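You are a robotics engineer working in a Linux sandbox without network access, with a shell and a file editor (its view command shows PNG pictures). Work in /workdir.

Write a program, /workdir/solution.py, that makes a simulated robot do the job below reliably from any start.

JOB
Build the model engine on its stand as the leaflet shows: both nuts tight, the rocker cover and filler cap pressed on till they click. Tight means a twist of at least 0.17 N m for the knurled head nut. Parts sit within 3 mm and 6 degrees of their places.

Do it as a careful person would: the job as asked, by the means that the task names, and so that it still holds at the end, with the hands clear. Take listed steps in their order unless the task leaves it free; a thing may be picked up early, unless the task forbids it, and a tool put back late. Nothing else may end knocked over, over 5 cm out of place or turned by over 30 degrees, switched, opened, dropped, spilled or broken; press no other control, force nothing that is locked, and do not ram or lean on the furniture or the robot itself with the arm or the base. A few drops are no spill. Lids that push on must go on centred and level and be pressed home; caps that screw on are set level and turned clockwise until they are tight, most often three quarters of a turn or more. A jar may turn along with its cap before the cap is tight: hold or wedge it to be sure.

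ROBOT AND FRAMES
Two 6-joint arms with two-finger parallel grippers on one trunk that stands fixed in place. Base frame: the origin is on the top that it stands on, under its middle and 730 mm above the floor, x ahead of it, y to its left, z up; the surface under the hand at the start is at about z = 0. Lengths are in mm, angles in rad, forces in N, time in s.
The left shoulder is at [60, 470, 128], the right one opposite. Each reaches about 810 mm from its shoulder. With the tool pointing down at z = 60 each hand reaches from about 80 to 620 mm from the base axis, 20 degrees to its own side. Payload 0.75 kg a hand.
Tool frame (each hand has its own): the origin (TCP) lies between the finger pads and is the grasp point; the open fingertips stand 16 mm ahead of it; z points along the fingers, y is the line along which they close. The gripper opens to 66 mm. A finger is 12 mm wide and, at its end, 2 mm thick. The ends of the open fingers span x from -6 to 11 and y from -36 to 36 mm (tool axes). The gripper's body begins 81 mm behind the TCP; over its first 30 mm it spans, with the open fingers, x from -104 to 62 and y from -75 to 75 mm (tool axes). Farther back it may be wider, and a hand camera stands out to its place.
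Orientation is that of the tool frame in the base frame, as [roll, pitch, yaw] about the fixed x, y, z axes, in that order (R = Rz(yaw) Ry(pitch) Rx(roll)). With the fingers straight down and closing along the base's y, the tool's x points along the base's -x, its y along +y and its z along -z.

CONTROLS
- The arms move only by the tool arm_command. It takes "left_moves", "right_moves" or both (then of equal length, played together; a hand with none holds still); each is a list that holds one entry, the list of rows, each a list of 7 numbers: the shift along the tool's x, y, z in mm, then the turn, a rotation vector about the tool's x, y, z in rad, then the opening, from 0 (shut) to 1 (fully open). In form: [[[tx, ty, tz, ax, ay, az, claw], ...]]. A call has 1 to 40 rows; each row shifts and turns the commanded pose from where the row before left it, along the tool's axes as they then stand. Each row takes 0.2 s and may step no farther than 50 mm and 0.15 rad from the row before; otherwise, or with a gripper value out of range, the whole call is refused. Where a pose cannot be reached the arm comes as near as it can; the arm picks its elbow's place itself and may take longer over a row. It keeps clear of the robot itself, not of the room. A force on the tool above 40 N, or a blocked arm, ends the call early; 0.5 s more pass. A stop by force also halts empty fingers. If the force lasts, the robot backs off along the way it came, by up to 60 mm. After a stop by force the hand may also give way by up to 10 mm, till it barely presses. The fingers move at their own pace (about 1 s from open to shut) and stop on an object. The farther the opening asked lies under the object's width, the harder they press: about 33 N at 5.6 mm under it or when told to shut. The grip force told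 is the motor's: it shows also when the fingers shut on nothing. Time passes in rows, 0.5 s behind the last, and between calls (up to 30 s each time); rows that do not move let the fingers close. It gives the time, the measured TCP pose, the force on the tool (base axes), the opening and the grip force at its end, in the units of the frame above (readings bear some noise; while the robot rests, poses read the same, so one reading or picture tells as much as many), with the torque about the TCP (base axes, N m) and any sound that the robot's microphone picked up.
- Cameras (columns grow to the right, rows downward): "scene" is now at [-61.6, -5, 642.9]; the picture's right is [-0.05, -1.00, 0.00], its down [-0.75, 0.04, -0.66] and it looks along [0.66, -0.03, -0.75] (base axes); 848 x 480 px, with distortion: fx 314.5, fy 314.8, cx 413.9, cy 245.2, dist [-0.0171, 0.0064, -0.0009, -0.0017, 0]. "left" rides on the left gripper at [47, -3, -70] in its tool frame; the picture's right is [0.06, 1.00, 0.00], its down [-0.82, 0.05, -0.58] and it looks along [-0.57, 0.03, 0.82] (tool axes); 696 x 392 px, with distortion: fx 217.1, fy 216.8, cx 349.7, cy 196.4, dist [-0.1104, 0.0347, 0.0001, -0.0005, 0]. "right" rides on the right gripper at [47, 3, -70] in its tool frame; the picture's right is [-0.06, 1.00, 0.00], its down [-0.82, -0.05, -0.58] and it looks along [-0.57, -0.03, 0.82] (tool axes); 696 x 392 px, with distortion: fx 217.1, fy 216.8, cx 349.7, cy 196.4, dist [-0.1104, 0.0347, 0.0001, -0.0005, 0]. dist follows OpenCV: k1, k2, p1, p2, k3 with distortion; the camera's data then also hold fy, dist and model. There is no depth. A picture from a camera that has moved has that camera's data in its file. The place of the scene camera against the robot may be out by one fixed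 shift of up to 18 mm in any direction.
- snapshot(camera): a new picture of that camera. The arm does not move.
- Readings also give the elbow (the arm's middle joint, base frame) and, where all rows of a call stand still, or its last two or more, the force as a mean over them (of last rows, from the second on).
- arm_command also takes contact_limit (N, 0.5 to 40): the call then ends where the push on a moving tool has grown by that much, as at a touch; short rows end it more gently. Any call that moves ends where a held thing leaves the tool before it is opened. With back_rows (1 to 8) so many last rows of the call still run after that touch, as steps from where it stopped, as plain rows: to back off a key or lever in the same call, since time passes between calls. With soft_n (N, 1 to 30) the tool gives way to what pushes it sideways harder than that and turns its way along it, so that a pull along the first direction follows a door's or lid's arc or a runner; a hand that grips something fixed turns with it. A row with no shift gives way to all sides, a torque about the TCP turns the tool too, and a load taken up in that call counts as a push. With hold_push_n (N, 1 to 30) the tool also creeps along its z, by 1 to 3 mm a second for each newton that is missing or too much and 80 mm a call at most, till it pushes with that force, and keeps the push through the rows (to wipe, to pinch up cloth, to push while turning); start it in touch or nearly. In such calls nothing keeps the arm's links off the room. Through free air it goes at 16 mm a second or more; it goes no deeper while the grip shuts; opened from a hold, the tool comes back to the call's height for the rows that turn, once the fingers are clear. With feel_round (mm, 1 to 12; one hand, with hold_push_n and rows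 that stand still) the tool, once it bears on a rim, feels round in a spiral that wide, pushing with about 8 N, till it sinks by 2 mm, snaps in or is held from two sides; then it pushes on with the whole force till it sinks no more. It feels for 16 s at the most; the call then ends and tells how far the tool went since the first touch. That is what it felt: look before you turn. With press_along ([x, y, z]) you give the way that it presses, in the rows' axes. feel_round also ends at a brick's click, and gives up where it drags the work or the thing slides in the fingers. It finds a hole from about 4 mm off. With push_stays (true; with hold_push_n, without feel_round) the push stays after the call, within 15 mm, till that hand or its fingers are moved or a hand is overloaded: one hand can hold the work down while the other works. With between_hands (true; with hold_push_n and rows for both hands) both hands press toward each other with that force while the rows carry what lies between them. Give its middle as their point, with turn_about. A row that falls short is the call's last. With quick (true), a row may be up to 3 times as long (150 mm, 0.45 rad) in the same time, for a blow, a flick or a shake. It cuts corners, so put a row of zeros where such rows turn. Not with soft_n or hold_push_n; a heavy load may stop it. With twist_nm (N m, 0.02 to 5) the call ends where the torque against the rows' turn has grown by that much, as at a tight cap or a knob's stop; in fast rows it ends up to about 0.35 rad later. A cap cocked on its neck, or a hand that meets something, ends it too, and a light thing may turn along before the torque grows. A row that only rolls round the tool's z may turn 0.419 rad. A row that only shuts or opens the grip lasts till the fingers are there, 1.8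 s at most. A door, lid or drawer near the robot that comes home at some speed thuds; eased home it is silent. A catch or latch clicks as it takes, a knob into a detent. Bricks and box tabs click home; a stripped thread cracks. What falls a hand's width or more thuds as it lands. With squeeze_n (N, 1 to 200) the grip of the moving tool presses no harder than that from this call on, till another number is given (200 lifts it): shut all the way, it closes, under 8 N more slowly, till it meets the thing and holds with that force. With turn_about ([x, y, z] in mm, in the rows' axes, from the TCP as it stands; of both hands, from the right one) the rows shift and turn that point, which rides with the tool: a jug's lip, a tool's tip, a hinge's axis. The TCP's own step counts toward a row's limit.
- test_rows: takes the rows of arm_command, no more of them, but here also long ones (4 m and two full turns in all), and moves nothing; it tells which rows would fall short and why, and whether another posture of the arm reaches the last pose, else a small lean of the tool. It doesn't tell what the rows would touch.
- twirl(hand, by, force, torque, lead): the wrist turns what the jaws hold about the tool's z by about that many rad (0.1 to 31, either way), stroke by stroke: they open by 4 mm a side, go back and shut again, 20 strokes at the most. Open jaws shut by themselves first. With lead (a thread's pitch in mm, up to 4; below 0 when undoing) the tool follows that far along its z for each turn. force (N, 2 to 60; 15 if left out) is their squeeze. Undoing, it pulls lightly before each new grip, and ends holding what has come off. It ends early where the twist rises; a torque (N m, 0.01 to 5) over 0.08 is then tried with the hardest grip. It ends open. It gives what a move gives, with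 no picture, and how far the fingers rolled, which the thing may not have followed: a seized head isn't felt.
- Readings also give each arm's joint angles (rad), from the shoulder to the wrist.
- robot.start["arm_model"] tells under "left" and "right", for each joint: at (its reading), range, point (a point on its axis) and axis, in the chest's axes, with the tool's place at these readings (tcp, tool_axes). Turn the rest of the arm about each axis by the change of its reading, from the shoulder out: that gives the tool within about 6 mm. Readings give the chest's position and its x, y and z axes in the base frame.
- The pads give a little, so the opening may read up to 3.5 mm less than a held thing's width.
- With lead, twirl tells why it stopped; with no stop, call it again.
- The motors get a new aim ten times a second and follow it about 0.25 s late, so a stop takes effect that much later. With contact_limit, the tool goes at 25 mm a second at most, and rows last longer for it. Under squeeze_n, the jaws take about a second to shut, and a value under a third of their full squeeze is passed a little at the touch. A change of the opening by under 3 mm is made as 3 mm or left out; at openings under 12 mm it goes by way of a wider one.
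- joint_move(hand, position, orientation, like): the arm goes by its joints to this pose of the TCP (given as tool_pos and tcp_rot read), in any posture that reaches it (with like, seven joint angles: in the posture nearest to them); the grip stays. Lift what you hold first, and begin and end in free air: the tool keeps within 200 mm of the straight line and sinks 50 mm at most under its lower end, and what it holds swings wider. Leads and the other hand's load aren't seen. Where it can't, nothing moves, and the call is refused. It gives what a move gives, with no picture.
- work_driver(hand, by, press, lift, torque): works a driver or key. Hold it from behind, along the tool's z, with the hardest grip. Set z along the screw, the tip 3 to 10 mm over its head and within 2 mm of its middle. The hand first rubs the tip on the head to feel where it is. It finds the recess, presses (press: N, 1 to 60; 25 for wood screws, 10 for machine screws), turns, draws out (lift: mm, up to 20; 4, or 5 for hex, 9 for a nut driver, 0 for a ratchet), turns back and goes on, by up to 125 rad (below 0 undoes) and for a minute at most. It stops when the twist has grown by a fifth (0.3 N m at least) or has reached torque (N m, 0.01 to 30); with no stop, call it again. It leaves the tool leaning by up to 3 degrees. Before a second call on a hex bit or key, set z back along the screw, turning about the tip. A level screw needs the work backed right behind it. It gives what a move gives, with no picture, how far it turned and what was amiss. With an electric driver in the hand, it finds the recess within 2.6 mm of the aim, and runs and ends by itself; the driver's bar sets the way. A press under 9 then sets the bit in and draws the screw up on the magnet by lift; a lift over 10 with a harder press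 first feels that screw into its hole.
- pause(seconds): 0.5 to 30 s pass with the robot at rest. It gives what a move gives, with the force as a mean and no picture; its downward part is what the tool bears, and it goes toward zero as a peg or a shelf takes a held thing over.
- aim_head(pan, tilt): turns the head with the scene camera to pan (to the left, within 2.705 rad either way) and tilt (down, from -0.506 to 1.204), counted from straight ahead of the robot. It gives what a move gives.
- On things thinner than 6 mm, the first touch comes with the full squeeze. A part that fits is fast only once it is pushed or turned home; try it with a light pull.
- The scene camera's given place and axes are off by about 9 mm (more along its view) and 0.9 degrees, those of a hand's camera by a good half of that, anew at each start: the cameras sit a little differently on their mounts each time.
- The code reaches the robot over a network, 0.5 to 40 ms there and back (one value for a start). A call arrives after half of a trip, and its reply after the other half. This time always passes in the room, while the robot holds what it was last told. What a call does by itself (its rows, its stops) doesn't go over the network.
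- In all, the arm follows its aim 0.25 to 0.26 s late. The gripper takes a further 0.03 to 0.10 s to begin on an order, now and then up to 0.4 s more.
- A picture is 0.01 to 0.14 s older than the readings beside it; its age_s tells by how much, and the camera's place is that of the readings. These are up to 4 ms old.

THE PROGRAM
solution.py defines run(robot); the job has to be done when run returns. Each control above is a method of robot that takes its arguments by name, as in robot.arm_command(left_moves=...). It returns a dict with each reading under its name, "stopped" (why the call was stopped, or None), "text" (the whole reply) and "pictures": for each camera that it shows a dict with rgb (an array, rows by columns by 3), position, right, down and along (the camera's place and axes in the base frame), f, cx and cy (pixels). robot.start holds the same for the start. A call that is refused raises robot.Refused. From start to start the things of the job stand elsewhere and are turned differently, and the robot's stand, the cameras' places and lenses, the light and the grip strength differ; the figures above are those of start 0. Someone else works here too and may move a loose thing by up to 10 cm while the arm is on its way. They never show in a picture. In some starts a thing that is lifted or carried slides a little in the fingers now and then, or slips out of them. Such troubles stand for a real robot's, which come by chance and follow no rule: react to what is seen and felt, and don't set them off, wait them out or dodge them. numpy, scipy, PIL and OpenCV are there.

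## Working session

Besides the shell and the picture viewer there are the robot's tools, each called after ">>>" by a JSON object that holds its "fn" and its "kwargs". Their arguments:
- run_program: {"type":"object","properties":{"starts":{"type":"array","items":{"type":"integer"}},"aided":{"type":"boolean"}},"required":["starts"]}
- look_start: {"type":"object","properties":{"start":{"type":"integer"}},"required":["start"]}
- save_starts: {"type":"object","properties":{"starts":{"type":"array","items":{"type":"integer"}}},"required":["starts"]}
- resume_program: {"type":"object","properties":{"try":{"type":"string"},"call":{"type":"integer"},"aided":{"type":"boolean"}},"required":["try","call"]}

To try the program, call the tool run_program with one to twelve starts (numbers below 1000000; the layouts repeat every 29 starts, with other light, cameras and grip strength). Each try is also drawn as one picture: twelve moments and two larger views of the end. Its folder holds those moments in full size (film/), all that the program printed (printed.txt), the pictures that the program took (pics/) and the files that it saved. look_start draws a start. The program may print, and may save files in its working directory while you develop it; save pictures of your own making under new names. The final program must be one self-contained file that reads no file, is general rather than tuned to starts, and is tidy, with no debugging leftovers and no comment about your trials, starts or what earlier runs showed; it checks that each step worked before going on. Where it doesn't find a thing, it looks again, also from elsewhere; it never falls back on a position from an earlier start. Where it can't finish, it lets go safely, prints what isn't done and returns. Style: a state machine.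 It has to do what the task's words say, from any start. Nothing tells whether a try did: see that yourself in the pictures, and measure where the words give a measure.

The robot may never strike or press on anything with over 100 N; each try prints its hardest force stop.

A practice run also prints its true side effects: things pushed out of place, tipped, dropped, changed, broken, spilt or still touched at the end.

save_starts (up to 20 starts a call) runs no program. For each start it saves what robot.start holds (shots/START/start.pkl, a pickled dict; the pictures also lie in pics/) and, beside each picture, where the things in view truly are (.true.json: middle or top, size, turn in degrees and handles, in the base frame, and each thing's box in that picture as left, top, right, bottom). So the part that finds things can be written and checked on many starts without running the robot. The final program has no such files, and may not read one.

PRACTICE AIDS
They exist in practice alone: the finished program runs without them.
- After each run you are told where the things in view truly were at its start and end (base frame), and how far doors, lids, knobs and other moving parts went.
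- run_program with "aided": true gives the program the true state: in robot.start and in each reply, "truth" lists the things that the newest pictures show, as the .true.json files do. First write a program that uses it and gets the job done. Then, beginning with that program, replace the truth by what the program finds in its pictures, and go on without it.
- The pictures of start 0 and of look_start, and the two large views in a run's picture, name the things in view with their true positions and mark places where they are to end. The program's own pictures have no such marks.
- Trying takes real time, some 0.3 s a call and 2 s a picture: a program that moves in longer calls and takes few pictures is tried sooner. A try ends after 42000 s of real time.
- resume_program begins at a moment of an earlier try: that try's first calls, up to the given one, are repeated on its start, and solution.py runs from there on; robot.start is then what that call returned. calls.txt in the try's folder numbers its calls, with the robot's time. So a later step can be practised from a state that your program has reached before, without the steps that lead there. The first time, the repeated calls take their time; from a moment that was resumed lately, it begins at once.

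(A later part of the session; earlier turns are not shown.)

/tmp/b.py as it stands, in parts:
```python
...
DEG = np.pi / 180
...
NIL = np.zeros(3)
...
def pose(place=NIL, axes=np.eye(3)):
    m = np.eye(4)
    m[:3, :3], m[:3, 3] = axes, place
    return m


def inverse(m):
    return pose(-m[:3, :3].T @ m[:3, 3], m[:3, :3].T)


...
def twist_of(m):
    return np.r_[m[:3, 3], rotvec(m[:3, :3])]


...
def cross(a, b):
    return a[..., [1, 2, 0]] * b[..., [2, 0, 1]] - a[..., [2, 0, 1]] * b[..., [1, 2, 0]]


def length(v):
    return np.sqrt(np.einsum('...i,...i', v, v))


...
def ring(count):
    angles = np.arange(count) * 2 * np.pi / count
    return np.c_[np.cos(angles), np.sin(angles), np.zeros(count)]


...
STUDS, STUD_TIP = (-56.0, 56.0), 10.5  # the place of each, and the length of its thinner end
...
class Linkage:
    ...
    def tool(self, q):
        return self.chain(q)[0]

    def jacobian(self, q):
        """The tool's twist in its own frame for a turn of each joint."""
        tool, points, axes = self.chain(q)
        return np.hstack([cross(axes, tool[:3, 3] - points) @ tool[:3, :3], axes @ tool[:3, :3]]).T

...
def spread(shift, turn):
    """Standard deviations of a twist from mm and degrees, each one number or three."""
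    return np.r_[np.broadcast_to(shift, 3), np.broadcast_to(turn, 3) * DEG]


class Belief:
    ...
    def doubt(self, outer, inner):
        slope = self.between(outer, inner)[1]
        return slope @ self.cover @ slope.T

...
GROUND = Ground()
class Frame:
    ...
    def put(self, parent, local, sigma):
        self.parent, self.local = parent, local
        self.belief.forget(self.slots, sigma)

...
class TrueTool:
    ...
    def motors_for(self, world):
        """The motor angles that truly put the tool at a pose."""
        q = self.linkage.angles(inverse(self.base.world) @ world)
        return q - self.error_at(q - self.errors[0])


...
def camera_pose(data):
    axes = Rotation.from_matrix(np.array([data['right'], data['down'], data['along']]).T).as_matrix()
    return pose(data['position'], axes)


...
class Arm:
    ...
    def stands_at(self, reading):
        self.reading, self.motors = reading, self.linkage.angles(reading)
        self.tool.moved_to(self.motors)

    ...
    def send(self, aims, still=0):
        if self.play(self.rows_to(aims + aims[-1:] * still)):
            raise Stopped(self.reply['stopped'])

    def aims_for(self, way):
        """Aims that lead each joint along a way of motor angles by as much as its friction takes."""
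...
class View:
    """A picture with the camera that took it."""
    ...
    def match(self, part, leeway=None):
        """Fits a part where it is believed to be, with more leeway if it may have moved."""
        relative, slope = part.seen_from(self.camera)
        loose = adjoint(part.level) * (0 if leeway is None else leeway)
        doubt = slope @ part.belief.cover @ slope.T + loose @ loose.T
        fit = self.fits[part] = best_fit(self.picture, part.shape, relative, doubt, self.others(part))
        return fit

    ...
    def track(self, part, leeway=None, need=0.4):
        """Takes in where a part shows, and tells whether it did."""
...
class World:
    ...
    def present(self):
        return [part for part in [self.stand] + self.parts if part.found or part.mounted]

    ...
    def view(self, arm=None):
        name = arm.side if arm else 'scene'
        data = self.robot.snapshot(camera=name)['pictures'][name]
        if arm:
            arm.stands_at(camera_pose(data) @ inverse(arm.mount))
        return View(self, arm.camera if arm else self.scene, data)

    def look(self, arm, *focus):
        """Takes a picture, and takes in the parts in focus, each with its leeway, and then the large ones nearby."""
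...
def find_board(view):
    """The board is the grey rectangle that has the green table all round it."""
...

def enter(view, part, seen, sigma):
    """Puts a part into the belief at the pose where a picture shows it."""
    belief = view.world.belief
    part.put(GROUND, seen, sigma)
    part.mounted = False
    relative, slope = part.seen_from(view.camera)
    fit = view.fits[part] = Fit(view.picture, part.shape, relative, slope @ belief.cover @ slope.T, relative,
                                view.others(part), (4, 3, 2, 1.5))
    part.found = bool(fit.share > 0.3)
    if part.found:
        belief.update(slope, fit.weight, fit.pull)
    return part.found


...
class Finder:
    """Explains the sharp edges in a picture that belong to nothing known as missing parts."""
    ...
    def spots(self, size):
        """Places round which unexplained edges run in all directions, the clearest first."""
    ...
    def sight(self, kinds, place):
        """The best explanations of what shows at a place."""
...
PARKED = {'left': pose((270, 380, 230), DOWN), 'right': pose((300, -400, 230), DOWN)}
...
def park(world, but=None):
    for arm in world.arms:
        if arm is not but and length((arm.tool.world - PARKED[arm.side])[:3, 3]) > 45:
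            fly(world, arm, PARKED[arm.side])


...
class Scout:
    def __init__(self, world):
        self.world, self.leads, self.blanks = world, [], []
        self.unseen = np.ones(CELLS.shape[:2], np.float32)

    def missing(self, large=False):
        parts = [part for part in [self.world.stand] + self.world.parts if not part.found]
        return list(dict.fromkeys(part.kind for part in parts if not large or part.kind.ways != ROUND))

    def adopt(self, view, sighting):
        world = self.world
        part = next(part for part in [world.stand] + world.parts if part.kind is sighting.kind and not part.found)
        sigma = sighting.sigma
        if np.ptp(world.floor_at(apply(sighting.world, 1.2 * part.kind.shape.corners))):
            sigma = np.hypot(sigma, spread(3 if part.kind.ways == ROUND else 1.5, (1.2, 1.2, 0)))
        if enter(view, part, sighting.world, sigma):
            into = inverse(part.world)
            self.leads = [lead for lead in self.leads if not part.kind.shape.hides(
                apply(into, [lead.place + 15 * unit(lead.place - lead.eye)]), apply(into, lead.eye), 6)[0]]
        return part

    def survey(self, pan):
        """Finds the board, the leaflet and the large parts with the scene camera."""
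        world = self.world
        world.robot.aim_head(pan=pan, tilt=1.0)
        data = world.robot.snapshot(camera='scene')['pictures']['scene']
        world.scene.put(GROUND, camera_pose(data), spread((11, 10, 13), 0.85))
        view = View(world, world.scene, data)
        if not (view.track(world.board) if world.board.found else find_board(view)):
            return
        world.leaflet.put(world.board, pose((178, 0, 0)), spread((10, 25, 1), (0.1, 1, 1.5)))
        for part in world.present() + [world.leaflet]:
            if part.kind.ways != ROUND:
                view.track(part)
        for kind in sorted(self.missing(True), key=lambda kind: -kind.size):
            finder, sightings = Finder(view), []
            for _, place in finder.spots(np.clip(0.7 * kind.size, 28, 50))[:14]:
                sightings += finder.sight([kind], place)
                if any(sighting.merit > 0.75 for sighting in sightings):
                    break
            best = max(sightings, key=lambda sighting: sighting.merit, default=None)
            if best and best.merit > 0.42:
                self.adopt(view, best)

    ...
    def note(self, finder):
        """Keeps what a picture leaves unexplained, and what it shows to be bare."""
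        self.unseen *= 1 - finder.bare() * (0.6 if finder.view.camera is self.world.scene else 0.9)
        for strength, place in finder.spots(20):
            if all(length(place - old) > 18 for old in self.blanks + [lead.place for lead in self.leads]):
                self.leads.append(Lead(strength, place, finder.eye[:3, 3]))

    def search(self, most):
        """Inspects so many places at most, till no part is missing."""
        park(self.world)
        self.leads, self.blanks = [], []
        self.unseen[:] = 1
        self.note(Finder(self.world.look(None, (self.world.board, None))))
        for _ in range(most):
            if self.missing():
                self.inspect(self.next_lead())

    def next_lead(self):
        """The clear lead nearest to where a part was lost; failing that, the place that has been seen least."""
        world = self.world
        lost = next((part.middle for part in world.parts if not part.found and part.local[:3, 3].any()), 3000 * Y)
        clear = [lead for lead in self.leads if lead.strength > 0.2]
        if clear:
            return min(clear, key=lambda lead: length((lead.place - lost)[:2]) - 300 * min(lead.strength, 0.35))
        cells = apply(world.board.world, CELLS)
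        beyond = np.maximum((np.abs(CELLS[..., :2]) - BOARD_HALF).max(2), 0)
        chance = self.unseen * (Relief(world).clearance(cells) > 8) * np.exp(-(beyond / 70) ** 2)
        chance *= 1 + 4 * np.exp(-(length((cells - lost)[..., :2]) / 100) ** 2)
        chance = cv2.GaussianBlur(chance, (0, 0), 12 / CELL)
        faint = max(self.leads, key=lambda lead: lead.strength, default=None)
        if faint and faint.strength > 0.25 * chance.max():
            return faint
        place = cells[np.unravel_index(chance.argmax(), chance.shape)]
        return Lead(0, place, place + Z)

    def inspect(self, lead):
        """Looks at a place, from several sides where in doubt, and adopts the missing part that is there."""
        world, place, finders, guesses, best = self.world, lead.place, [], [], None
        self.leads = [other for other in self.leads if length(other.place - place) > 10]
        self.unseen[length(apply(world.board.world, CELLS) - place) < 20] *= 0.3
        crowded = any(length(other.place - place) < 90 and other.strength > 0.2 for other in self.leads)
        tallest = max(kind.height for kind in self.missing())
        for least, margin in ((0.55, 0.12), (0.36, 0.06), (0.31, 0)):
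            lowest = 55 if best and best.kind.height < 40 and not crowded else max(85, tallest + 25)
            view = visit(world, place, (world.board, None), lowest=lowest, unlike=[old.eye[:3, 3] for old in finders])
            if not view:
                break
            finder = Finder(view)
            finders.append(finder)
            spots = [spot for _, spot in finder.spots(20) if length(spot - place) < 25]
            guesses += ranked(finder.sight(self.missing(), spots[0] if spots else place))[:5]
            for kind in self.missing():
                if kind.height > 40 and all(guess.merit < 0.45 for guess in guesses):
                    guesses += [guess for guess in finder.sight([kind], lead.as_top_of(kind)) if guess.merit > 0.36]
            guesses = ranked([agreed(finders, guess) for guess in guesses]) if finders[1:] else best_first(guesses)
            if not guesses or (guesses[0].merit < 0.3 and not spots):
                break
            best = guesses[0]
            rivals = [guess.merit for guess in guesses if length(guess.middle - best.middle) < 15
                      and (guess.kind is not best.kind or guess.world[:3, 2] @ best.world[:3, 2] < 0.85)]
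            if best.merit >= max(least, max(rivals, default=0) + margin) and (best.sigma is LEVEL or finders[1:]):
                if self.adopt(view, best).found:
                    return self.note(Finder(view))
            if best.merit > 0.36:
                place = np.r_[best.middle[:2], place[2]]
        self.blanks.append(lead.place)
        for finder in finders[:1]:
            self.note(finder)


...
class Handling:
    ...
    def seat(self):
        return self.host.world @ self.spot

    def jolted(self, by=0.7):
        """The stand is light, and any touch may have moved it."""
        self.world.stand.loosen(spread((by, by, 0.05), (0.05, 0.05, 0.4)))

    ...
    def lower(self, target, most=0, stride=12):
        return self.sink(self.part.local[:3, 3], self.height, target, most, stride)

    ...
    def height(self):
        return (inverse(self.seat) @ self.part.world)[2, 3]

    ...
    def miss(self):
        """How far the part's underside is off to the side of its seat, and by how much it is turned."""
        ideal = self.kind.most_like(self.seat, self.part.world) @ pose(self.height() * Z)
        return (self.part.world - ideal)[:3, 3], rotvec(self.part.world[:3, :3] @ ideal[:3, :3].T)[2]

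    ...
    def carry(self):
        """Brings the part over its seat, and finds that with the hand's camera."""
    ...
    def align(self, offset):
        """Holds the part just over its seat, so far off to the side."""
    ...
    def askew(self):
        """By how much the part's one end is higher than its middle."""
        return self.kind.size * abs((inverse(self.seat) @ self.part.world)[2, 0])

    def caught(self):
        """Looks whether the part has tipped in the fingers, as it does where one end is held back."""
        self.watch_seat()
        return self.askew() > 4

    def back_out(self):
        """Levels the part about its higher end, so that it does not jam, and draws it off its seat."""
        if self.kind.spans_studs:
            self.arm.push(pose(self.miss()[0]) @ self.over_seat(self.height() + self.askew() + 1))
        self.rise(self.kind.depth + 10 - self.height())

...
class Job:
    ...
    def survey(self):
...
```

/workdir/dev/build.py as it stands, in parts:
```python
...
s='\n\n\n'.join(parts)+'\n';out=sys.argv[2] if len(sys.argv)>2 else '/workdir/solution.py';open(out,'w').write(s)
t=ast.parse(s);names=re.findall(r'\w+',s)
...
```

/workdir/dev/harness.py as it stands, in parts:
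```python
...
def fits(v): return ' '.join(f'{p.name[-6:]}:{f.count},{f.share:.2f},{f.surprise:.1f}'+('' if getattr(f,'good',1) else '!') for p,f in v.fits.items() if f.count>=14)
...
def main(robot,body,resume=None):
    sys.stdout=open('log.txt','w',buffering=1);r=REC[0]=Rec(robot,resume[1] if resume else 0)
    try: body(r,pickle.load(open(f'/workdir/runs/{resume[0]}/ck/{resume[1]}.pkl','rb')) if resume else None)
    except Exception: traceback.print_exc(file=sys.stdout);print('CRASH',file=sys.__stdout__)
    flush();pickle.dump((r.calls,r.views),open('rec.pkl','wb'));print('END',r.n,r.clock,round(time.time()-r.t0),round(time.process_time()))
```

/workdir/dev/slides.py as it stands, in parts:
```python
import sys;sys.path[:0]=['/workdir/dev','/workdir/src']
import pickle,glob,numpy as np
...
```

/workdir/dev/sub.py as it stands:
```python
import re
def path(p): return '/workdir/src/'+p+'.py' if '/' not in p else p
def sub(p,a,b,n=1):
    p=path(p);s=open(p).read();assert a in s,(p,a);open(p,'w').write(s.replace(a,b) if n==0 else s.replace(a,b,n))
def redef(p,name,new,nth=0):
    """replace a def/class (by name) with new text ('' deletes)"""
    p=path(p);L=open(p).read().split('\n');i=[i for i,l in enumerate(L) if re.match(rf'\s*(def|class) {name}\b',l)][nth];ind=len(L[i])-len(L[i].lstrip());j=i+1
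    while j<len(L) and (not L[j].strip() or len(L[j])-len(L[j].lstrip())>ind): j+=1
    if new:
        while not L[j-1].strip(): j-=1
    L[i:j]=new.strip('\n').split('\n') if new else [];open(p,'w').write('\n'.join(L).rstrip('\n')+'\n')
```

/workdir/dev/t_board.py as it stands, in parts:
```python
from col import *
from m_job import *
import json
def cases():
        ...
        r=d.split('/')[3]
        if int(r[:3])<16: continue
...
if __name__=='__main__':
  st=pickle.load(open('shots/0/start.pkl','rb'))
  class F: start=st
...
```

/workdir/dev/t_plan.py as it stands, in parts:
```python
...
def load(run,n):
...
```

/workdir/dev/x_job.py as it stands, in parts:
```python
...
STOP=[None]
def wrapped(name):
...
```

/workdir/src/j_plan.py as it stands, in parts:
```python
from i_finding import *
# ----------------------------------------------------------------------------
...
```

View /workdir/pics/a.png

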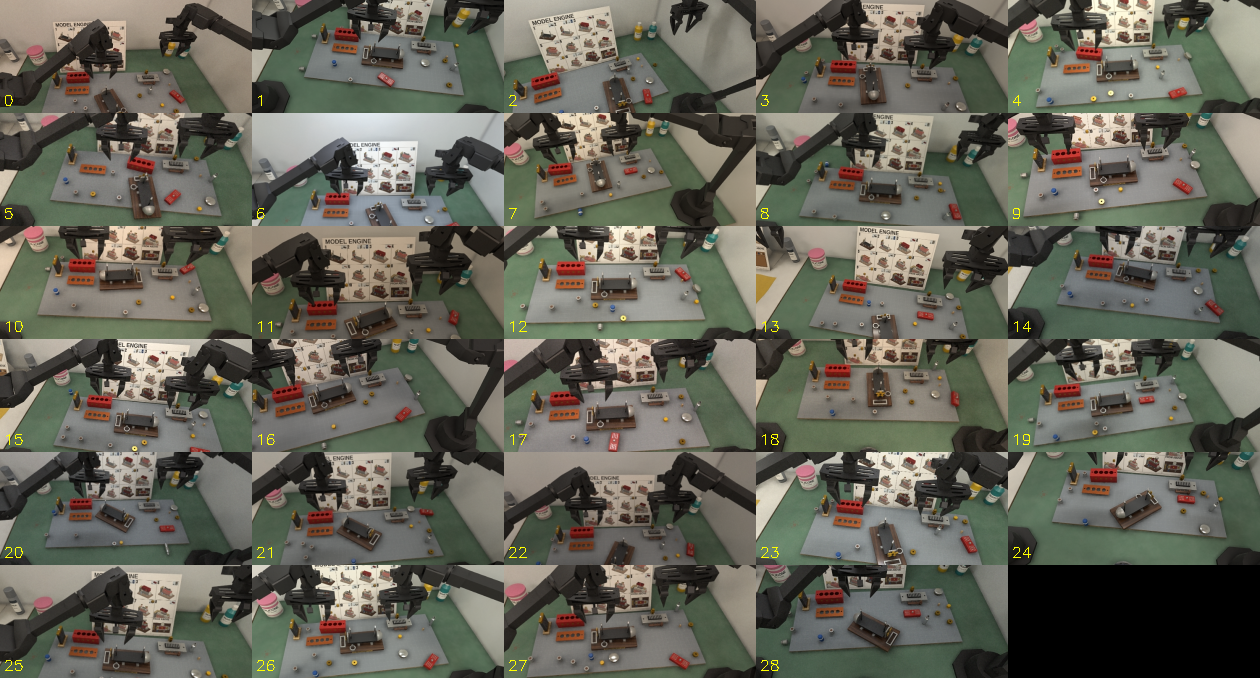

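```bash
cd /workdir && python3 - <<'E'
import sys;sys.path[:0]=['dev']
from sub import *
sub('i_finding','''def enter(view, part, seen, sigma):''','''def find_leaflet(view):
    """The leaflet stands somewhere behind the board."""
    leaflet = view.world.leaflet

    def put_at(aside):
        leaflet.put(view.world.board, pose((178, aside, 0)), spread((14, 22, 1), (0.1, 1, 2)))
        return view.match(leaflet).share

    put_at(max(range(-200, 201, 50), key=put_at))
    view.track(leaflet)


def enter(view, part, seen, sigma):''')
sub('k_scout','''        world.leaflet.put(world.board, pose((178, 0, 0)), spread((10, 25, 1), (0.1, 1, 1.5)))
        for part in world.present() + [world.leaflet]:
''','''        find_leaflet(view)
        for part in world.present():
''')
sub('k_scout','''        self.world, self.leads, self.blanks = world, [], []
''','''        self.world, self.leads, self.blanks, self.doubtful = world, [], [], {}
''')
sub('k_scout','''    def adopt(self, view, sighting):
        world = self.world
        part = next(part for part in [world.stand] + world.parts if part.kind is sighting.kind and not part.found)
        sigma = sighting.sigma
''','''    def sought(self):
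        return list(dict.fromkeys(self.missing() + [part.kind for part in self.doubtful]))

    def vacancy(self, sighting):
        """The part that a sighting may be: a missing one, or else one that was seen far less clearly."""
        parts = [part for part in [self.world.stand] + self.world.parts if not part.found]
        parts += [part for part in sorted(self.doubtful, key=self.doubtful.get)
                  if self.doubtful[part] < sighting.merit - 0.1]
        return next((part for part in parts if part.kind is sighting.kind), None)

    def adopt(self, view, sighting):
        world, part, sigma = self.world, self.vacancy(sighting), sighting.sigma
        self.doubtful.pop(part, None)
''')
sub('k_scout','''            into = inverse(part.world)
            self.leads =''','''            if sighting.merit < 0.5:
                self.doubtful[part] = sighting.merit
            into = inverse(part.world)
            self.leads =''')
redef('k_scout','search','''
    def search(self, most):
        """Inspects so many places at most, till no part is missing, and all clear leads while one is in doubt."""
        park(self.world)
        self.leads, self.blanks, self.doubtful = [], [], {}
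        self.unseen[:] = 1
        self.note(Finder(self.world.look(None, (self.world.board, None))))
        for _ in range(most):
            if self.missing() or (self.doubtful and self.clear_leads()):
                self.inspect(self.next_lead())

    def clear_leads(self):
        return [lead for lead in self.leads if lead.strength > 0.2]
''')
sub('k_scout','''        clear = [lead for lead in self.leads if lead.strength > 0.2]
        if clear:
''','''        if clear := self.clear_leads():
''')
sub('k_scout','''any(length(other.place - place) < 90 and other.strength > 0.2 for other in self.leads)
        tallest = max(kind.height for kind in self.missing())''','''any(length(other.place - place) < 90 for other in self.clear_leads())
        tallest = max(kind.height for kind in self.sought())''')
sub('k_scout','''finder.sight(self.missing(), spots[0] if spots else place))[:5]
            for kind in self.missing():''','''finder.sight(self.sought(), spots[0] if spots else place))[:5]
            for kind in self.sought():''')
sub('k_scout','''                if self.adopt(view, best).found:''','''                if self.vacancy(best) and self.adopt(view, best).found:''')
E
cat > /tmp/t.py <<'E'
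import sys;sys.path[:0]=['/workdir/dev']
from t_board import *
st=pickle.load(open('shots/0/start.pkl','rb'))
class F: start=st
World.check_mount=lambda *a:0
for r,D in cases():
    w=World(F)
    for arm in w.arms: arm.stands_at(PARKED[arm.side])
    w.scene.put(GROUND,camera_pose(D),spread((11,10,13),.85));v=View(w,w.scene,D);ok=find_board(v);t0=time.time();find_leaflet(v);t=twist_of(w.leaflet.local)
    print(r[9:],f'{v.fits[w.leaflet].share:.2f}',t[:2],f'{t[5]/DEG:.1f} {time.time()-t0:.1f}s',end=' | ')
E
OMP_NUM_THREADS=1 python3 /tmp/t.py
cat > dev/x_wig.py <<'E'
from x_job import *
import x_job
def lead_for(arm,force,point):
    f=arm.tool.world[:3,:3].T@force;return arm.linkage.jacobian(arm.motors).T@np.r_[f,cross(point,f)]/arm.STIFFNESS
STAR=ring(8)[np.arange(8)*3%8]
def wiggle(h,r,F,down):
    arm=h.arm;here=arm.tool.world
    way=[arm.tool.motors_for(pose(r*s-down*(.5+i/14)*h.seat[:3,2])@here) for i,s in enumerate(STAR)]+[arm.tool.motors_for(pose(-down*h.seat[:3,2])@here)]
    A=arm.aims_for(way);arm.send([a+lead_for(arm,F*s,h.part.local[:3,3]) for a,s in zip(A,[*STAR,NIL]) for _ in(0,1)])
def hop(h,off,up=5):
    arm=h.arm;here=pose(off)@arm.tool.world;z=h.seat[:3,2]
    arm.send(arm.aims_for([arm.tool.motors_for(pose(d*z)@here) for d in(up,up,up,up/3,-3)]),1)
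def insert(s):
    h=s.handling;k=h.kind;h.carry();sh=k.depth-STUD_TIP
    for i in range(10):
        h.align(1.0*ring(10)[i*3%10]);z=h.lower(sh-4,0,5);c=h.caught();V='WHV'[i%3];o=f'TRIAL {k.name} {V} at {h.height()-sh:.1f}/{h.askew():.1f} {h.miss()[0][:2]}'
        if z<k.depth-7:
            for j in range(4):
                if h.height()+h.askew()<sh-3.5: break
                if V=='W': wiggle(h,1.2,1.2,3)
                elif V=='V': wiggle(h,0,2.5,3)
                else: hop(h,np.clip(STAR[j]*.6*(j>0)-h.miss()[0],-1.5,1.5))
                h.lower(sh-5,0,4);h.caught();o+=f' > {h.height()-sh:.1f}/{h.askew():.1f}'
        print(o);h.jolted();h.back_out()
        if i%4==3: h.carry()
    h.insert();h.part.mounted=True;return s.check
Job.insert=insert;wrapped('insert')
def search(s):
    s.steps=[x for x in s.steps if x[0].spans_studs];park(s.world);s.scout.survey(0);return s.choose
Job.search=search
E
cat > solution.py <<'E'
import sys,os; sys.path[:0]=['/workdir/dev']
import harness,x_job,x_wig
x_job.STOP[0]=lambda job,name: job.setbacks>=3
def run(robot): harness.main(robot,x_job.body)
E
python3 dev/build.py final /tmp/b.py; python3 -c "import solution"
```

```text
1 0.74 [173.6  -4.3] 1.7 0.3s | 11 0.86 [190.1 -11.5] -0.6 0.3s | 20 0.74 [180.9 -32.1] 1.7 0.3s | 22 0.70 [187.3  -1.4] -0.5 0.3s | 30 0.72 [174.1  -3.5] 1.3 0.3s | 31 0.86 [176.5 -17.2] 0.6 0.3s | 36 0.78 [176.  -30.5] 1.1 0.3s | 41 0.93 [179.5 -34.5] 0.1 0.3s | 49 0.74 [182.5 -32.9] 2.3 0.3s | 42 0.66 [192.1  25.8] -1.1 0.3s | 47 0.76 [201.4 -30.5] 3.9 0.2s | 100 0.64 [191.2  25.2] -0.8 0.3s | 101 0.69 [186.3  14.4] -2.7 0.3s | 100 0.62 [191.7  23.5] -0.1 0.3s | 113 0.74 [178.1  -3.3] 1.1 0.3s | 107 0.71 [182.2 -32.7] 2.1 0.2s | 108 0.67 [195.3   3.8] -2.1 0.3s | 112 0.69 [188.3 -17. ] 3.5 0.3s | 116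 0.76 [194.  135.1] -3.1 0.3s | lines 2686 unused [] long []
```

```bash
cd /workdir && cat solution.py && ls runs | tail -8 && wc -l src/*.py && cat dev/x_wig.py && cat dev/stub.sh
```

```text
import sys,os; sys.path[:0]=['/workdir/dev']
import harness,x_job,x_wig
x_job.STOP[0]=lambda job,name: job.setbacks>=3
def run(robot): harness.main(robot,x_job.body)
029_start100
029_start101
030_start100
030_start113
032_start107
032_start108
032_start112
032_start116
   107 src/a_geometry.py
   128 src/b_shape.py
   399 src/c_kit.py
    51 src/d_linkage.py
   166 src/e_belief.py
   189 src/f_picture.py
   178 src/g_arm.py
   148 src/h_world.py
   229 src/i_finding.py
   357 src/j_plan.py
   168 src/k_scout.py
   381 src/l_handling.py
   186 src/m_job.py
  2687 total
from x_job import *
import x_job
def lead_for(arm,force,point):
    f=arm.tool.world[:3,:3].T@force;return arm.linkage.jacobian(arm.motors).T@np.r_[f,cross(point,f)]/arm.STIFFNESS
STAR=ring(8)[np.arange(8)*3%8]
def wiggle(h,r,F,down):
    arm=h.arm;here=arm.tool.world
    way=[arm.tool.motors_for(pose(r*s-down*(.5+i/14)*h.seat[:3,2])@here) for i,s in enumerate(STAR)]+[arm.tool.motors_for(pose(-down*h.seat[:3,2])@here)]
    A=arm.aims_for(way);arm.send([a+lead_for(arm,F*s,h.part.local[:3,3]) for a,s in zip(A,[*STAR,NIL]) for _ in(0,1)])
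def hop(h,off,up=5):
    arm=h.arm;here=pose(off)@arm.tool.world;z=h.seat[:3,2]
    arm.send(arm.aims_for([arm.tool.motors_for(pose(d*z)@here) for d in(up,up,up,up/3,-3)]),1)
def insert(s):
    h=s.handling;k=h.kind;h.carry();sh=k.depth-STUD_TIP
    for i in range(10):
        h.align(1.0*ring(10)[i*3%10]);z=h.lower(sh-4,0,5);c=h.caught();V='WHV'[i%3];o=f'TRIAL {k.name} {V} at {h.height()-sh:.1f}/{h.askew():.1f} {h.miss()[0][:2]}'
        if z<k.depth-7:
            for j in range(4):
                if h.height()+h.askew()<sh-3.5: break
                if V=='W': wiggle(h,1.2,1.2,3)
                elif V=='V': wiggle(h,0,2.5,3)
                else: hop(h,np.clip(STAR[j]*.6*(j>0)-h.miss()[0],-1.5,1.5))
                h.lower(sh-5,0,4);h.caught();o+=f' > {h.height()-sh:.1f}/{h.askew():.1f}'
        print(o);h.jolted();h.back_out()
        if i%4==3: h.carry()
    h.insert();h.part.mounted=True;return s.check
Job.insert=insert;wrapped('insert')
def search(s):
    s.steps=[x for x in s.steps if x[0].spans_studs];park(s.world);s.scout.survey(0);return s.choose
Job.search=search
#!/bin/bash
# stub.sh [RUN CALL] ; env STOP='expr using job,name'
{ echo "import sys; sys.path[:0]=['/workdir/dev']"; echo "import harness,x_job"
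[ -n "$STOP" ] && echo "x_job.STOP[0]=lambda job,name: $STOP"
if [ -n "$1" ]; then echo "def run(robot): harness.main(robot,x_job.body,resume=('$1',$2))"; else echo "def run(robot): harness.main(robot,x_job.body)"; fi; } > /workdir/solution.py
```

```bash
cd /workdir && cat src/l_handling.py
```

```text
from k_scout import *
# ----------------------------------------------------------------------------
# Handling one part
# ----------------------------------------------------------------------------

SLID = spread(3, 6)
TIGHT, TIGHT_ENOUGH = 0.25, 0.21  # N m: the 0.17 that are asked for, with margins for the reading


class Setback(Exception):
    """A step did not work out."""


class Handling:
    OFFSETS, MOST_TRIES = lattice(*[np.arange(-4, 4.1, 0.25)] * 2, [0]), 10

    def __init__(self, world, move, seat):
        self.world, self.move, self.arm, self.part, self.kind = world, move, move.arm, move.part, move.part.kind
        self.host, self.spot = world.named(self.kind.host or 'stand'), pose(seat)
        self.pinch, self.idle_twists = np.eye(4), [0.07]

    @property
    def seat(self):
        return self.host.world @ self.spot

    def jolted(self, by=0.7):
        """The stand is light, and any touch may have moved it."""
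        self.world.stand.loosen(spread((by, by, 0.05), (0.05, 0.05, 0.4)))

    def rise(self, by):
        here = self.arm.tool.world
        self.arm.go(lifted(self.arm, here, here[2, 3] + by), 12, 1)

    def grip_pose(self):
        tool = self.kind.most_like(self.part.world, self.move.start) @ self.move.grasp.tool
        tips = apply(tool, np.vstack([hand_points(self.kind.width), hand_points(opening_for(self.kind))]))
        return pose(max((self.world.floor_at(tips) + 1.5 - tips[:, 2]).max(), 0) * Z) @ tool

    def reach(self):
        """Brings the open hand over the part, and tells whether it still lies there."""
        arm, part = self.arm, self.part
        park(self.world, arm)
        arm.opening, planned = opening_for(self.kind), self.grip_pose()
        clear = max(self.kind.height - self.kind.lowest, 18)
        fly(self.world, arm, lifted(arm, pose((clear + 35) * Z) @ planned))
        leeway = ROLLED if self.kind.ways == ROUND else SHIFTED
        seen = self.world.look(arm, (part, leeway)).shows(part)
        if length((self.grip_pose() - planned)[:3, 3]) > 15:
            return False
        arm.go(lifted(arm, pose((clear + (8 if seen else 20)) * Z) @ self.grip_pose()), still=1)
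        part.found = self.world.look(arm, (part, leeway)).shows(part)
        return part.found and length((self.grip_pose() - planned)[:3, 3]) < 15

    def take(self):
        arm, part, kind = self.arm, self.part, self.kind
        arm.go(pose(8 * Z) @ self.grip_pose(), 10, 1)
        self.world.look(arm, (part, ROLLED / 2))
        goal = self.grip_pose()
        arm.go(goal, 4)
        for _ in range(3):
            miss = (arm.tool.world - goal)[:3, 3]
            if length(miss[:2]) < 1.8 and abs(miss[2]) < 2:
                break
            arm.come_down(goal)
        ideal = inverse(goal) @ part.world
        arm.jaws(0, kind.squeeze)
        if not -4.5 < arm.width - kind.width < 2.5:
            arm.jaws(opening_for(kind))
            self.rise(40)
            part.found = False
            raise Setback(f'the fingers did not close on the {kind.name}')
        part.hand_to(arm.tool)
        self.pinch, arm.heard = inverse(part.local) @ pose(12 * Z), ''
        part.loosen(spread((0.7, 1.5, 0.5), (1, 1, 1.5)), self.pinch)
        part.oversize.loosen(0.5)
        part.pin(arm.tool, ideal, spread((50, 0.2, 50), (1, 90, 0.4)), self.pinch)
        self.world.look(arm, (part, spread(2, 4)))
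        if kind is not STAND:
            self.rise(35)
            self.watch()

    def watch(self, *others):
        """Sees whether the part is still in the hand, and how it sits there."""
        if self.arm.width < self.kind.width - 7:
            raise Setback(f'the {self.kind.name} slipped out of the fingers')
        self.part.loosen(spread((0.2, 0.03, 0.2), (0.1, 0.5, 0.05)), self.pinch)
        return self.world.look(self.arm, (self.part, SLID), *others)

    def sink(self, point, height, target, most=0, stride=12):
        """Takes a point of the tool down till a height has fallen to a target, and pushes harder where held back."""
        arm, down, force = self.arm, -self.seat[:3, 2], 0
        creep = arm.CREEP * unit((arm.tool.world[:3, 3] - arm.linkage.shoulder) * (1, 1, 0))
        while height() > target and force <= most and not self.clicked:
            before = height()
            step = np.clip(before - target + 2, 3, min(stride, 6) if force else stride)
            arm.push(pose(step * down - creep) @ arm.tool.world, force * down, point)
            print(f'      sink {step:.1f} F{force} -> {height():.1f}', self.miss()[0], arm.force)  # DEBUG
            if before - height() < 0.35 * step:
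                force += 5
        return height()

    def lower(self, target, most=0, stride=12):
        return self.sink(self.part.local[:3, 3], self.height, target, most, stride)

    @property
    def clicked(self):
        return self.kind.clicks and 'snap' in self.arm.heard

    def release(self, parent, opening):
        self.part.hand_to(parent)
        self.arm.jaws(opening)

    def set_down(self):
        arm, part, move = self.arm, self.part, self.move
        goal = self.kind.most_like(move.goal, move.goal @ move.grasp.tool @ part.local)
        fly(self.world, arm, lifted(arm, pose(22 * Z) @ goal @ inverse(part.local)))
        self.watch()
        arm.go(pose(5 * Z) @ goal @ inverse(part.local), 6)
        self.sink(NIL, lambda: part.world[2, 3] - goal[2, 3], -1, stride=4)
        self.release(GROUND, opening_for(self.kind))
        lying, axis = tilt_of(goal) > 45 * DEG, part.world[:3, 2]
        settled = pose(NIL, rot(swing(axis, unit(axis * (1, 1, 0)) if lying else Z))) @ part.world
        settled[:3, 3] = *part.world[:2, 3], goal[2, 3] if lying else BOARD_TOP
        part.put(GROUND, settled, spread(0.4, 0.3))
        part.loosen(NUDGED, part.level)
        self.rise(45)
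        part.found = self.world.look(arm, (part, 2 * ROLLED)).shows(part)

    def drag(self):
        """Slides the stand along the board, as it is too heavy to lift."""
        arm, stand, force = self.arm, self.part, 3
        for _ in range(10):
            goal = self.move.goal @ inverse(stand.local)
            way = (goal - arm.tool.world)[:3, 3] * (1, 1, 0)
            if length(way) < 6 or force > 15:
                break
            arm.push(blend(arm.tool.world, goal, min(20 / length(way), 1)), force * unit(way), TIP * Z)
            print(f'      drag F{force}', way, (goal - arm.tool.world)[:3, 3], arm.force)  # DEBUG
            force += 3 * (length((goal - arm.tool.world)[:2, 3]) > length(way) - 4)
        self.release(GROUND, WIDEST)
        stand.loosen(spread((4, 4, 1), (0.7, 0.7, 2)))
        self.rise(60)
        stand.found = self.world.look(arm, (stand, SHIFTED)).shows(stand)

    def height(self):
        return (inverse(self.seat) @ self.part.world)[2, 3]

    def over_seat(self, height):
        """The tool's pose that holds the part at a height over its seat."""
        planned = self.move.goal @ self.move.grasp.tool @ self.part.local
        return self.kind.most_like(self.seat, planned) @ pose(height * Z) @ inverse(self.part.local)

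    def miss(self):
        """How far the part's underside is off to the side of its seat, and by how much it is turned."""
        ideal = self.kind.most_like(self.seat, self.part.world) @ pose(self.height() * Z)
        return (self.part.world - ideal)[:3, 3], rotvec(self.part.world[:3, :3] @ ideal[:3, :3].T)[2]

    def watch_seat(self):
        return self.watch((self.world.stand, NUDGED), (self.host, None))

    def sees_seat(self):
        return any(map(self.watch_seat().shows, (self.world.stand, self.host)))

    def carry(self):
        """Brings the part over its seat, and finds that with the hand's camera."""
        arm, world, depth = self.arm, self.world, self.kind.depth
        fly(world, arm, lifted(arm, self.over_seat(depth + 30)))
        if not self.sees_seat():
            if not any(world.look(eye, (world.stand, SHIFTED)).shows(world.stand) for eye in (None, arm)):
                raise Setback('the stand is not where it was')
            fly(world, arm, lifted(arm, self.over_seat(depth + 30)))
            self.watch_seat()
        if self.kind.spans_studs:
            for side in (-55, 55):
                arm.go(lifted(arm, pose(side * self.seat[:3, 1]) @ self.over_seat(depth + 22)), still=1)
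                self.watch_seat()
            arm.go(lifted(arm, self.over_seat(depth + 22)))
        arm.go(self.over_seat(depth + 12), 10, 1)
        self.watch_seat()
        if self.kind.spans_studs:
            world.look(None, (self.part, None))

    def align(self, offset):
        """Holds the part just over its seat, so far off to the side."""
        for attempt in range(6):
            self.arm.come_down(pose(offset) @ self.over_seat(self.kind.depth + 5))
            self.watch_seat()
            aside, twist = self.miss()
            print('   align', offset, aside, round(twist / DEG, 1), round(self.height() - self.kind.depth, 1))  # DEBUG
            if length(aside - offset) + 0.7 * self.kind.size * abs(twist) < 0.8 + 0.15 * attempt:
                break

    def learn_from_rim(self):
        """A part that has met the rim of its seat shows at what height it truly is."""
        self.watch_seat()
        print('   rim', round(self.height() - self.kind.depth, 1), self.miss()[0], end='')  # DEBUG
        if -2 < self.height() - self.kind.depth < 5:
            self.part.oversize.loosen()
            relative = pose((self.kind.depth - self.height()) * Z) @ inverse(self.host.world) @ self.part.world
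            self.part.pin(self.host, relative, spread((50, 50, 0.5), 90))
        print(' ->', round(self.height() - self.kind.depth, 1), self.miss()[0], round(100 * self.part.oversize.share, 1))  # DEBUG

    def slide_in(self, force):
        """Lets the part down onto its seat and presses it home, and tells whether it went all the way."""
        kind, play = self.kind, 12 if self.kind.spans_studs else 4.5
        start = kind.depth - (STUD_TIP + 4 if kind.spans_studs else 4)
        if self.lower(start, force, 5 if kind.spans_studs else 12) > start and not kind.clicks:
            return False
        if kind.spans_studs and self.caught():
            return False
        if kind.rest:
            self.lower(kind.rest + 1.5, kind.force + 5)
        elif length(self.miss()[0]) < play + 0.5 and (kind.clicks or 1.5 < self.lower(-3, 5) < 12):
            self.lower(-3, 25, 5)
        self.jolted(max(length(self.miss()[0]) / 2, 0.7))
        caught = self.caught()
        print('   end', round(self.height(), 1), self.miss()[0], round(100 * self.part.oversize.share, 1))  # DEBUG
        if kind.clicks:
            return self.clicked
        return self.height() < kind.rest + 4 and length(self.miss()[0]) < play and not (caught and kind.spans_studs)

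    def askew(self):
        """By how much the part's one end is higher than its middle."""
        return self.kind.size * abs((inverse(self.seat) @ self.part.world)[2, 0])

    def caught(self):
        """Looks whether the part has tipped in the fingers, as it does where one end is held back."""
        self.watch_seat()
        print('   askew', round(self.askew(), 1))  # DEBUG
        return self.askew() > 4

    def back_out(self):
        """Levels the part about its higher end, so that it does not jam, and draws it off its seat."""
        if self.kind.spans_studs:
            self.arm.push(pose(self.miss()[0]) @ self.over_seat(self.height() + self.askew() + 1))
        self.rise(self.kind.depth + 10 - self.height())

    def insert(self):
        """Tries the likeliest place for the seat that it has not yet tried, till the part goes in."""
        chance = (1 + (length(self.OFFSETS) / 1.2) ** 2) ** -2
        for attempt in range(self.MOST_TRIES):
            self.align(self.OFFSETS[chance.argmax()])
            chance *= 1 - 0.85 * np.exp(-(length(self.OFFSETS - self.miss()[0]) / 1.1) ** 2)
            if self.slide_in(min(5 + 5 * attempt, self.kind.force)):
                self.release(self.host, self.kind.width + 8)
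                resting = self.kind.most_like(self.spot, self.part.local)
                self.part.put(self.host, resting, spread((0.4, 0.4, 0.2 + self.kind.rest / 3), 0.4))
                return
            self.jolted()
            self.learn_from_rim()
            self.back_out()
            if not self.sees_seat():
                self.carry()
        raise Setback(f'the {self.kind.name} would not go onto its seat')

    def in_place(self):
        """A gasket may still hang on the studs, as the head takes it down."""
        off = twist_of(inverse(self.spot) @ self.kind.most_like(self.part.local, self.spot))
        print('   seated', self.part.found, off * (1, 1, 1, 57, 57, 57))  # DEBUG
        if self.kind.name == 'gasket':
            return length(off[:2]) < 3 and off[2] < self.kind.depth - 8
        return length(off[:3]) < 4 and length(off[3:]) < 7 * DEG

    def look_at_seat(self):
        """Looks for the part on its seat, from other sides too where it is not seen in place."""
        world, part = self.world, self.part
        focus, eyes, seen = ((world.stand, NUDGED), (part, spread((2, 2, 4), 4))), [], False
        self.rise(45)
        self.jolted()
        view = world.look(self.arm, *focus)
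        while view:
            print('   share', round(view.fits[part].share, 2))  # DEBUG
            seen |= view.shows(part)
            eyes.append(view.camera.world[:3, 3])
            if (seen and self.in_place()) or len(eyes) == 3:
                break
            view = visit(world, apply(part.world, part.kind.height * Z), *focus, lowest=60, unlike=eyes, subject=part)
        return seen

    def write_off(self):
        """Gives up a part that has left the fingers as lost, unless it has come down on its seat."""
        part, kind = self.part, self.kind
        over_seat = self.move.mounts and length(self.miss()[0]) < 5
        if over_seat:
            part.put(self.host, kind.most_like(self.spot, inverse(self.host.world) @ part.world),
                     spread((0.7, 0.7, 1 + kind.rest / 2), 1))
            part.mounted = True
        part.found = over_seat and self.look_at_seat()
        part.mounted = part.found and not kind.clicks
        if not part.mounted:
            part.hand_to(GROUND)

    def push_piston(self):
        """Pushes the piston down its bore with one fingertip, and tells whether it is down."""
        world, kind, bore = self.world, self.kind, self.spot[0, 3]
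        self.rise(45)
        arm, axes, tip = piston_push(world, self.host.world @ pose((bore, 0, self.host.kind.height)))
        if not arm:
            raise Setback('no finger can reach into the bore')
        self.arm, arm.opening, self.spot = arm, WIDEST, pose((bore, 0, BORES[bore]))

        def over(height):
            return pose(apply(self.host.world, (bore, 0, self.host.kind.height + height)) - axes @ tip, axes)

        park(world, arm)
        fly(world, arm, lifted(arm, over(kind.rest + 30)))
        world.look(arm, (world.stand, NUDGED), (self.host, None))
        for _ in range(4):
            arm.come_down(goal := over(kind.rest + 3))
            if length((arm.tool.world - goal)[:2, 3]) < 1.3:
                break
        self.jolted()
        self.part.put(self.host, self.spot, spread((0.4, 0.4, 1.5), 0.4))
        return self.sink(tip, lambda: apply(inverse(self.seat) @ arm.tool.world, tip)[2] - kind.height, 1.2, 20) < 3

    def round_nut(self, higher=0):
        heading = bearing((inverse(self.seat) @ self.arm.tool.world)[:3, 1]) - np.pi / 2
        return pose(higher * Z) @ over_nut(self.seat, heading)

    def face_nut(self):
        """Brings the hand that reaches it best upright over the nut."""
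        self.rise(25)
        self.arm = min(self.world.arms, key=lambda arm: turning_strain(arm, self.seat) - 0.3 * (arm is self.arm))
        self.arm.opening = opening_for(self.kind)
        park(self.world, self.arm)
        fly(self.world, self.arm, lifted(self.arm, pose(25 * Z) @ over_nut(self.seat, outward(self.arm, self.seat))))

    def clear_roll(self, first):
        """The first angle of the last joint at which the open fingers pass beside the valve gear."""
        closing = bearing((inverse(self.seat) @ self.arm.tool.world)[:3, 1]) + self.arm.motors[5]
        return next(roll for roll in first + np.arange(0, np.pi, 0.05) if abs(np.sin(closing - roll)) > 0.75)

    def take_nut(self, first, squeeze):
        """Turns the open hand back well above the valve gear, lowers it round the nut and closes it."""
        arm = self.arm
        for higher in (14, 18, 22):
            arm.go(self.round_nut(higher), 6)
            if free := (arm.tool.world - self.round_nut())[2, 3] > 8:
                break
        arm.opening = opening_for(self.kind)
        if not free or arm.roll(self.clear_roll(first)):
            raise Setback('the hand did not come free of the nut')
        self.jolted()
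        self.part.loosen(spread((0, 0, 0.6), 0))
        self.world.look(arm, (self.world.stand, NUDGED), (self.part, None))
        for attempt in range(6):
            arm.come_down(goal := self.round_nut())
            miss = (arm.tool.world - goal)[:3, 3]
            print('      nut miss', miss, self.part.local[:3, 3], arm.force[2])  # DEBUG
            if length(miss[:2]) < 1.3 + 0.25 * attempt and -3.5 < miss[2] < 1.7 + 0.15 * attempt:
                break
        else:
            raise Setback('the fingers did not get round the nut')
        arm.jaws(0, squeeze)
        if arm.width < self.kind.width - 6:
            raise Setback('the fingers did not close on the nut')

    def stroke(self, slowly):
        """Runs the nut down by most of a turn in a light grip, and tells whether it met resistance."""
        self.take_nut(-2.8, 8)
        stopped = self.arm.roll(2.8, 0.17 if slowly else 0.41, twist_nm=0.07)
        print('   stroke', round(self.arm.motors[5], 2), self.arm.moment[2], self.arm.width, (inverse(self.seat) @ self.arm.tool.world)[:3, 3])  # DEBUG
        if not stopped:
            self.idle_twists.append(self.arm.moment[2])
        self.arm.jaws(self.kind.width + 8)
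        return bool(stopped) or self.idle_twists[-1] > np.median(self.idle_twists) + 0.08

    def tighten(self):
        """Turns the nut in small steps in the hardest grip, and tells whether it got tight."""
        self.take_nut(-2.4, 200)
        arm, twists, last = self.arm, [0.0], self.arm.aim[5] + 2.5
        arm.push(arm.tool.world, -8 * self.seat[:3, 2], TIP * Z)
        while arm.aim[5] < last and np.mean(twists[-2:]) < TIGHT and arm.width > self.kind.width - 6:
            if arm.roll(arm.aim[5] + np.clip(TIGHT - twists[-1], 0.04, 0.2 if twists[1:] else 0.1)):
                break
            twists.append(float(arm.moment[2] - np.median(self.idle_twists)))
            if twists[-1] > TIGHT / 2:
                last = min(last, arm.aim[5] + 0.9)
        print('   tighten', np.round(twists, 2).tolist())  # DEBUG
        arm.jaws(self.kind.width + 8)
        return np.mean(sorted(twists)[-2:]) >= TIGHT_ENOUGH
```

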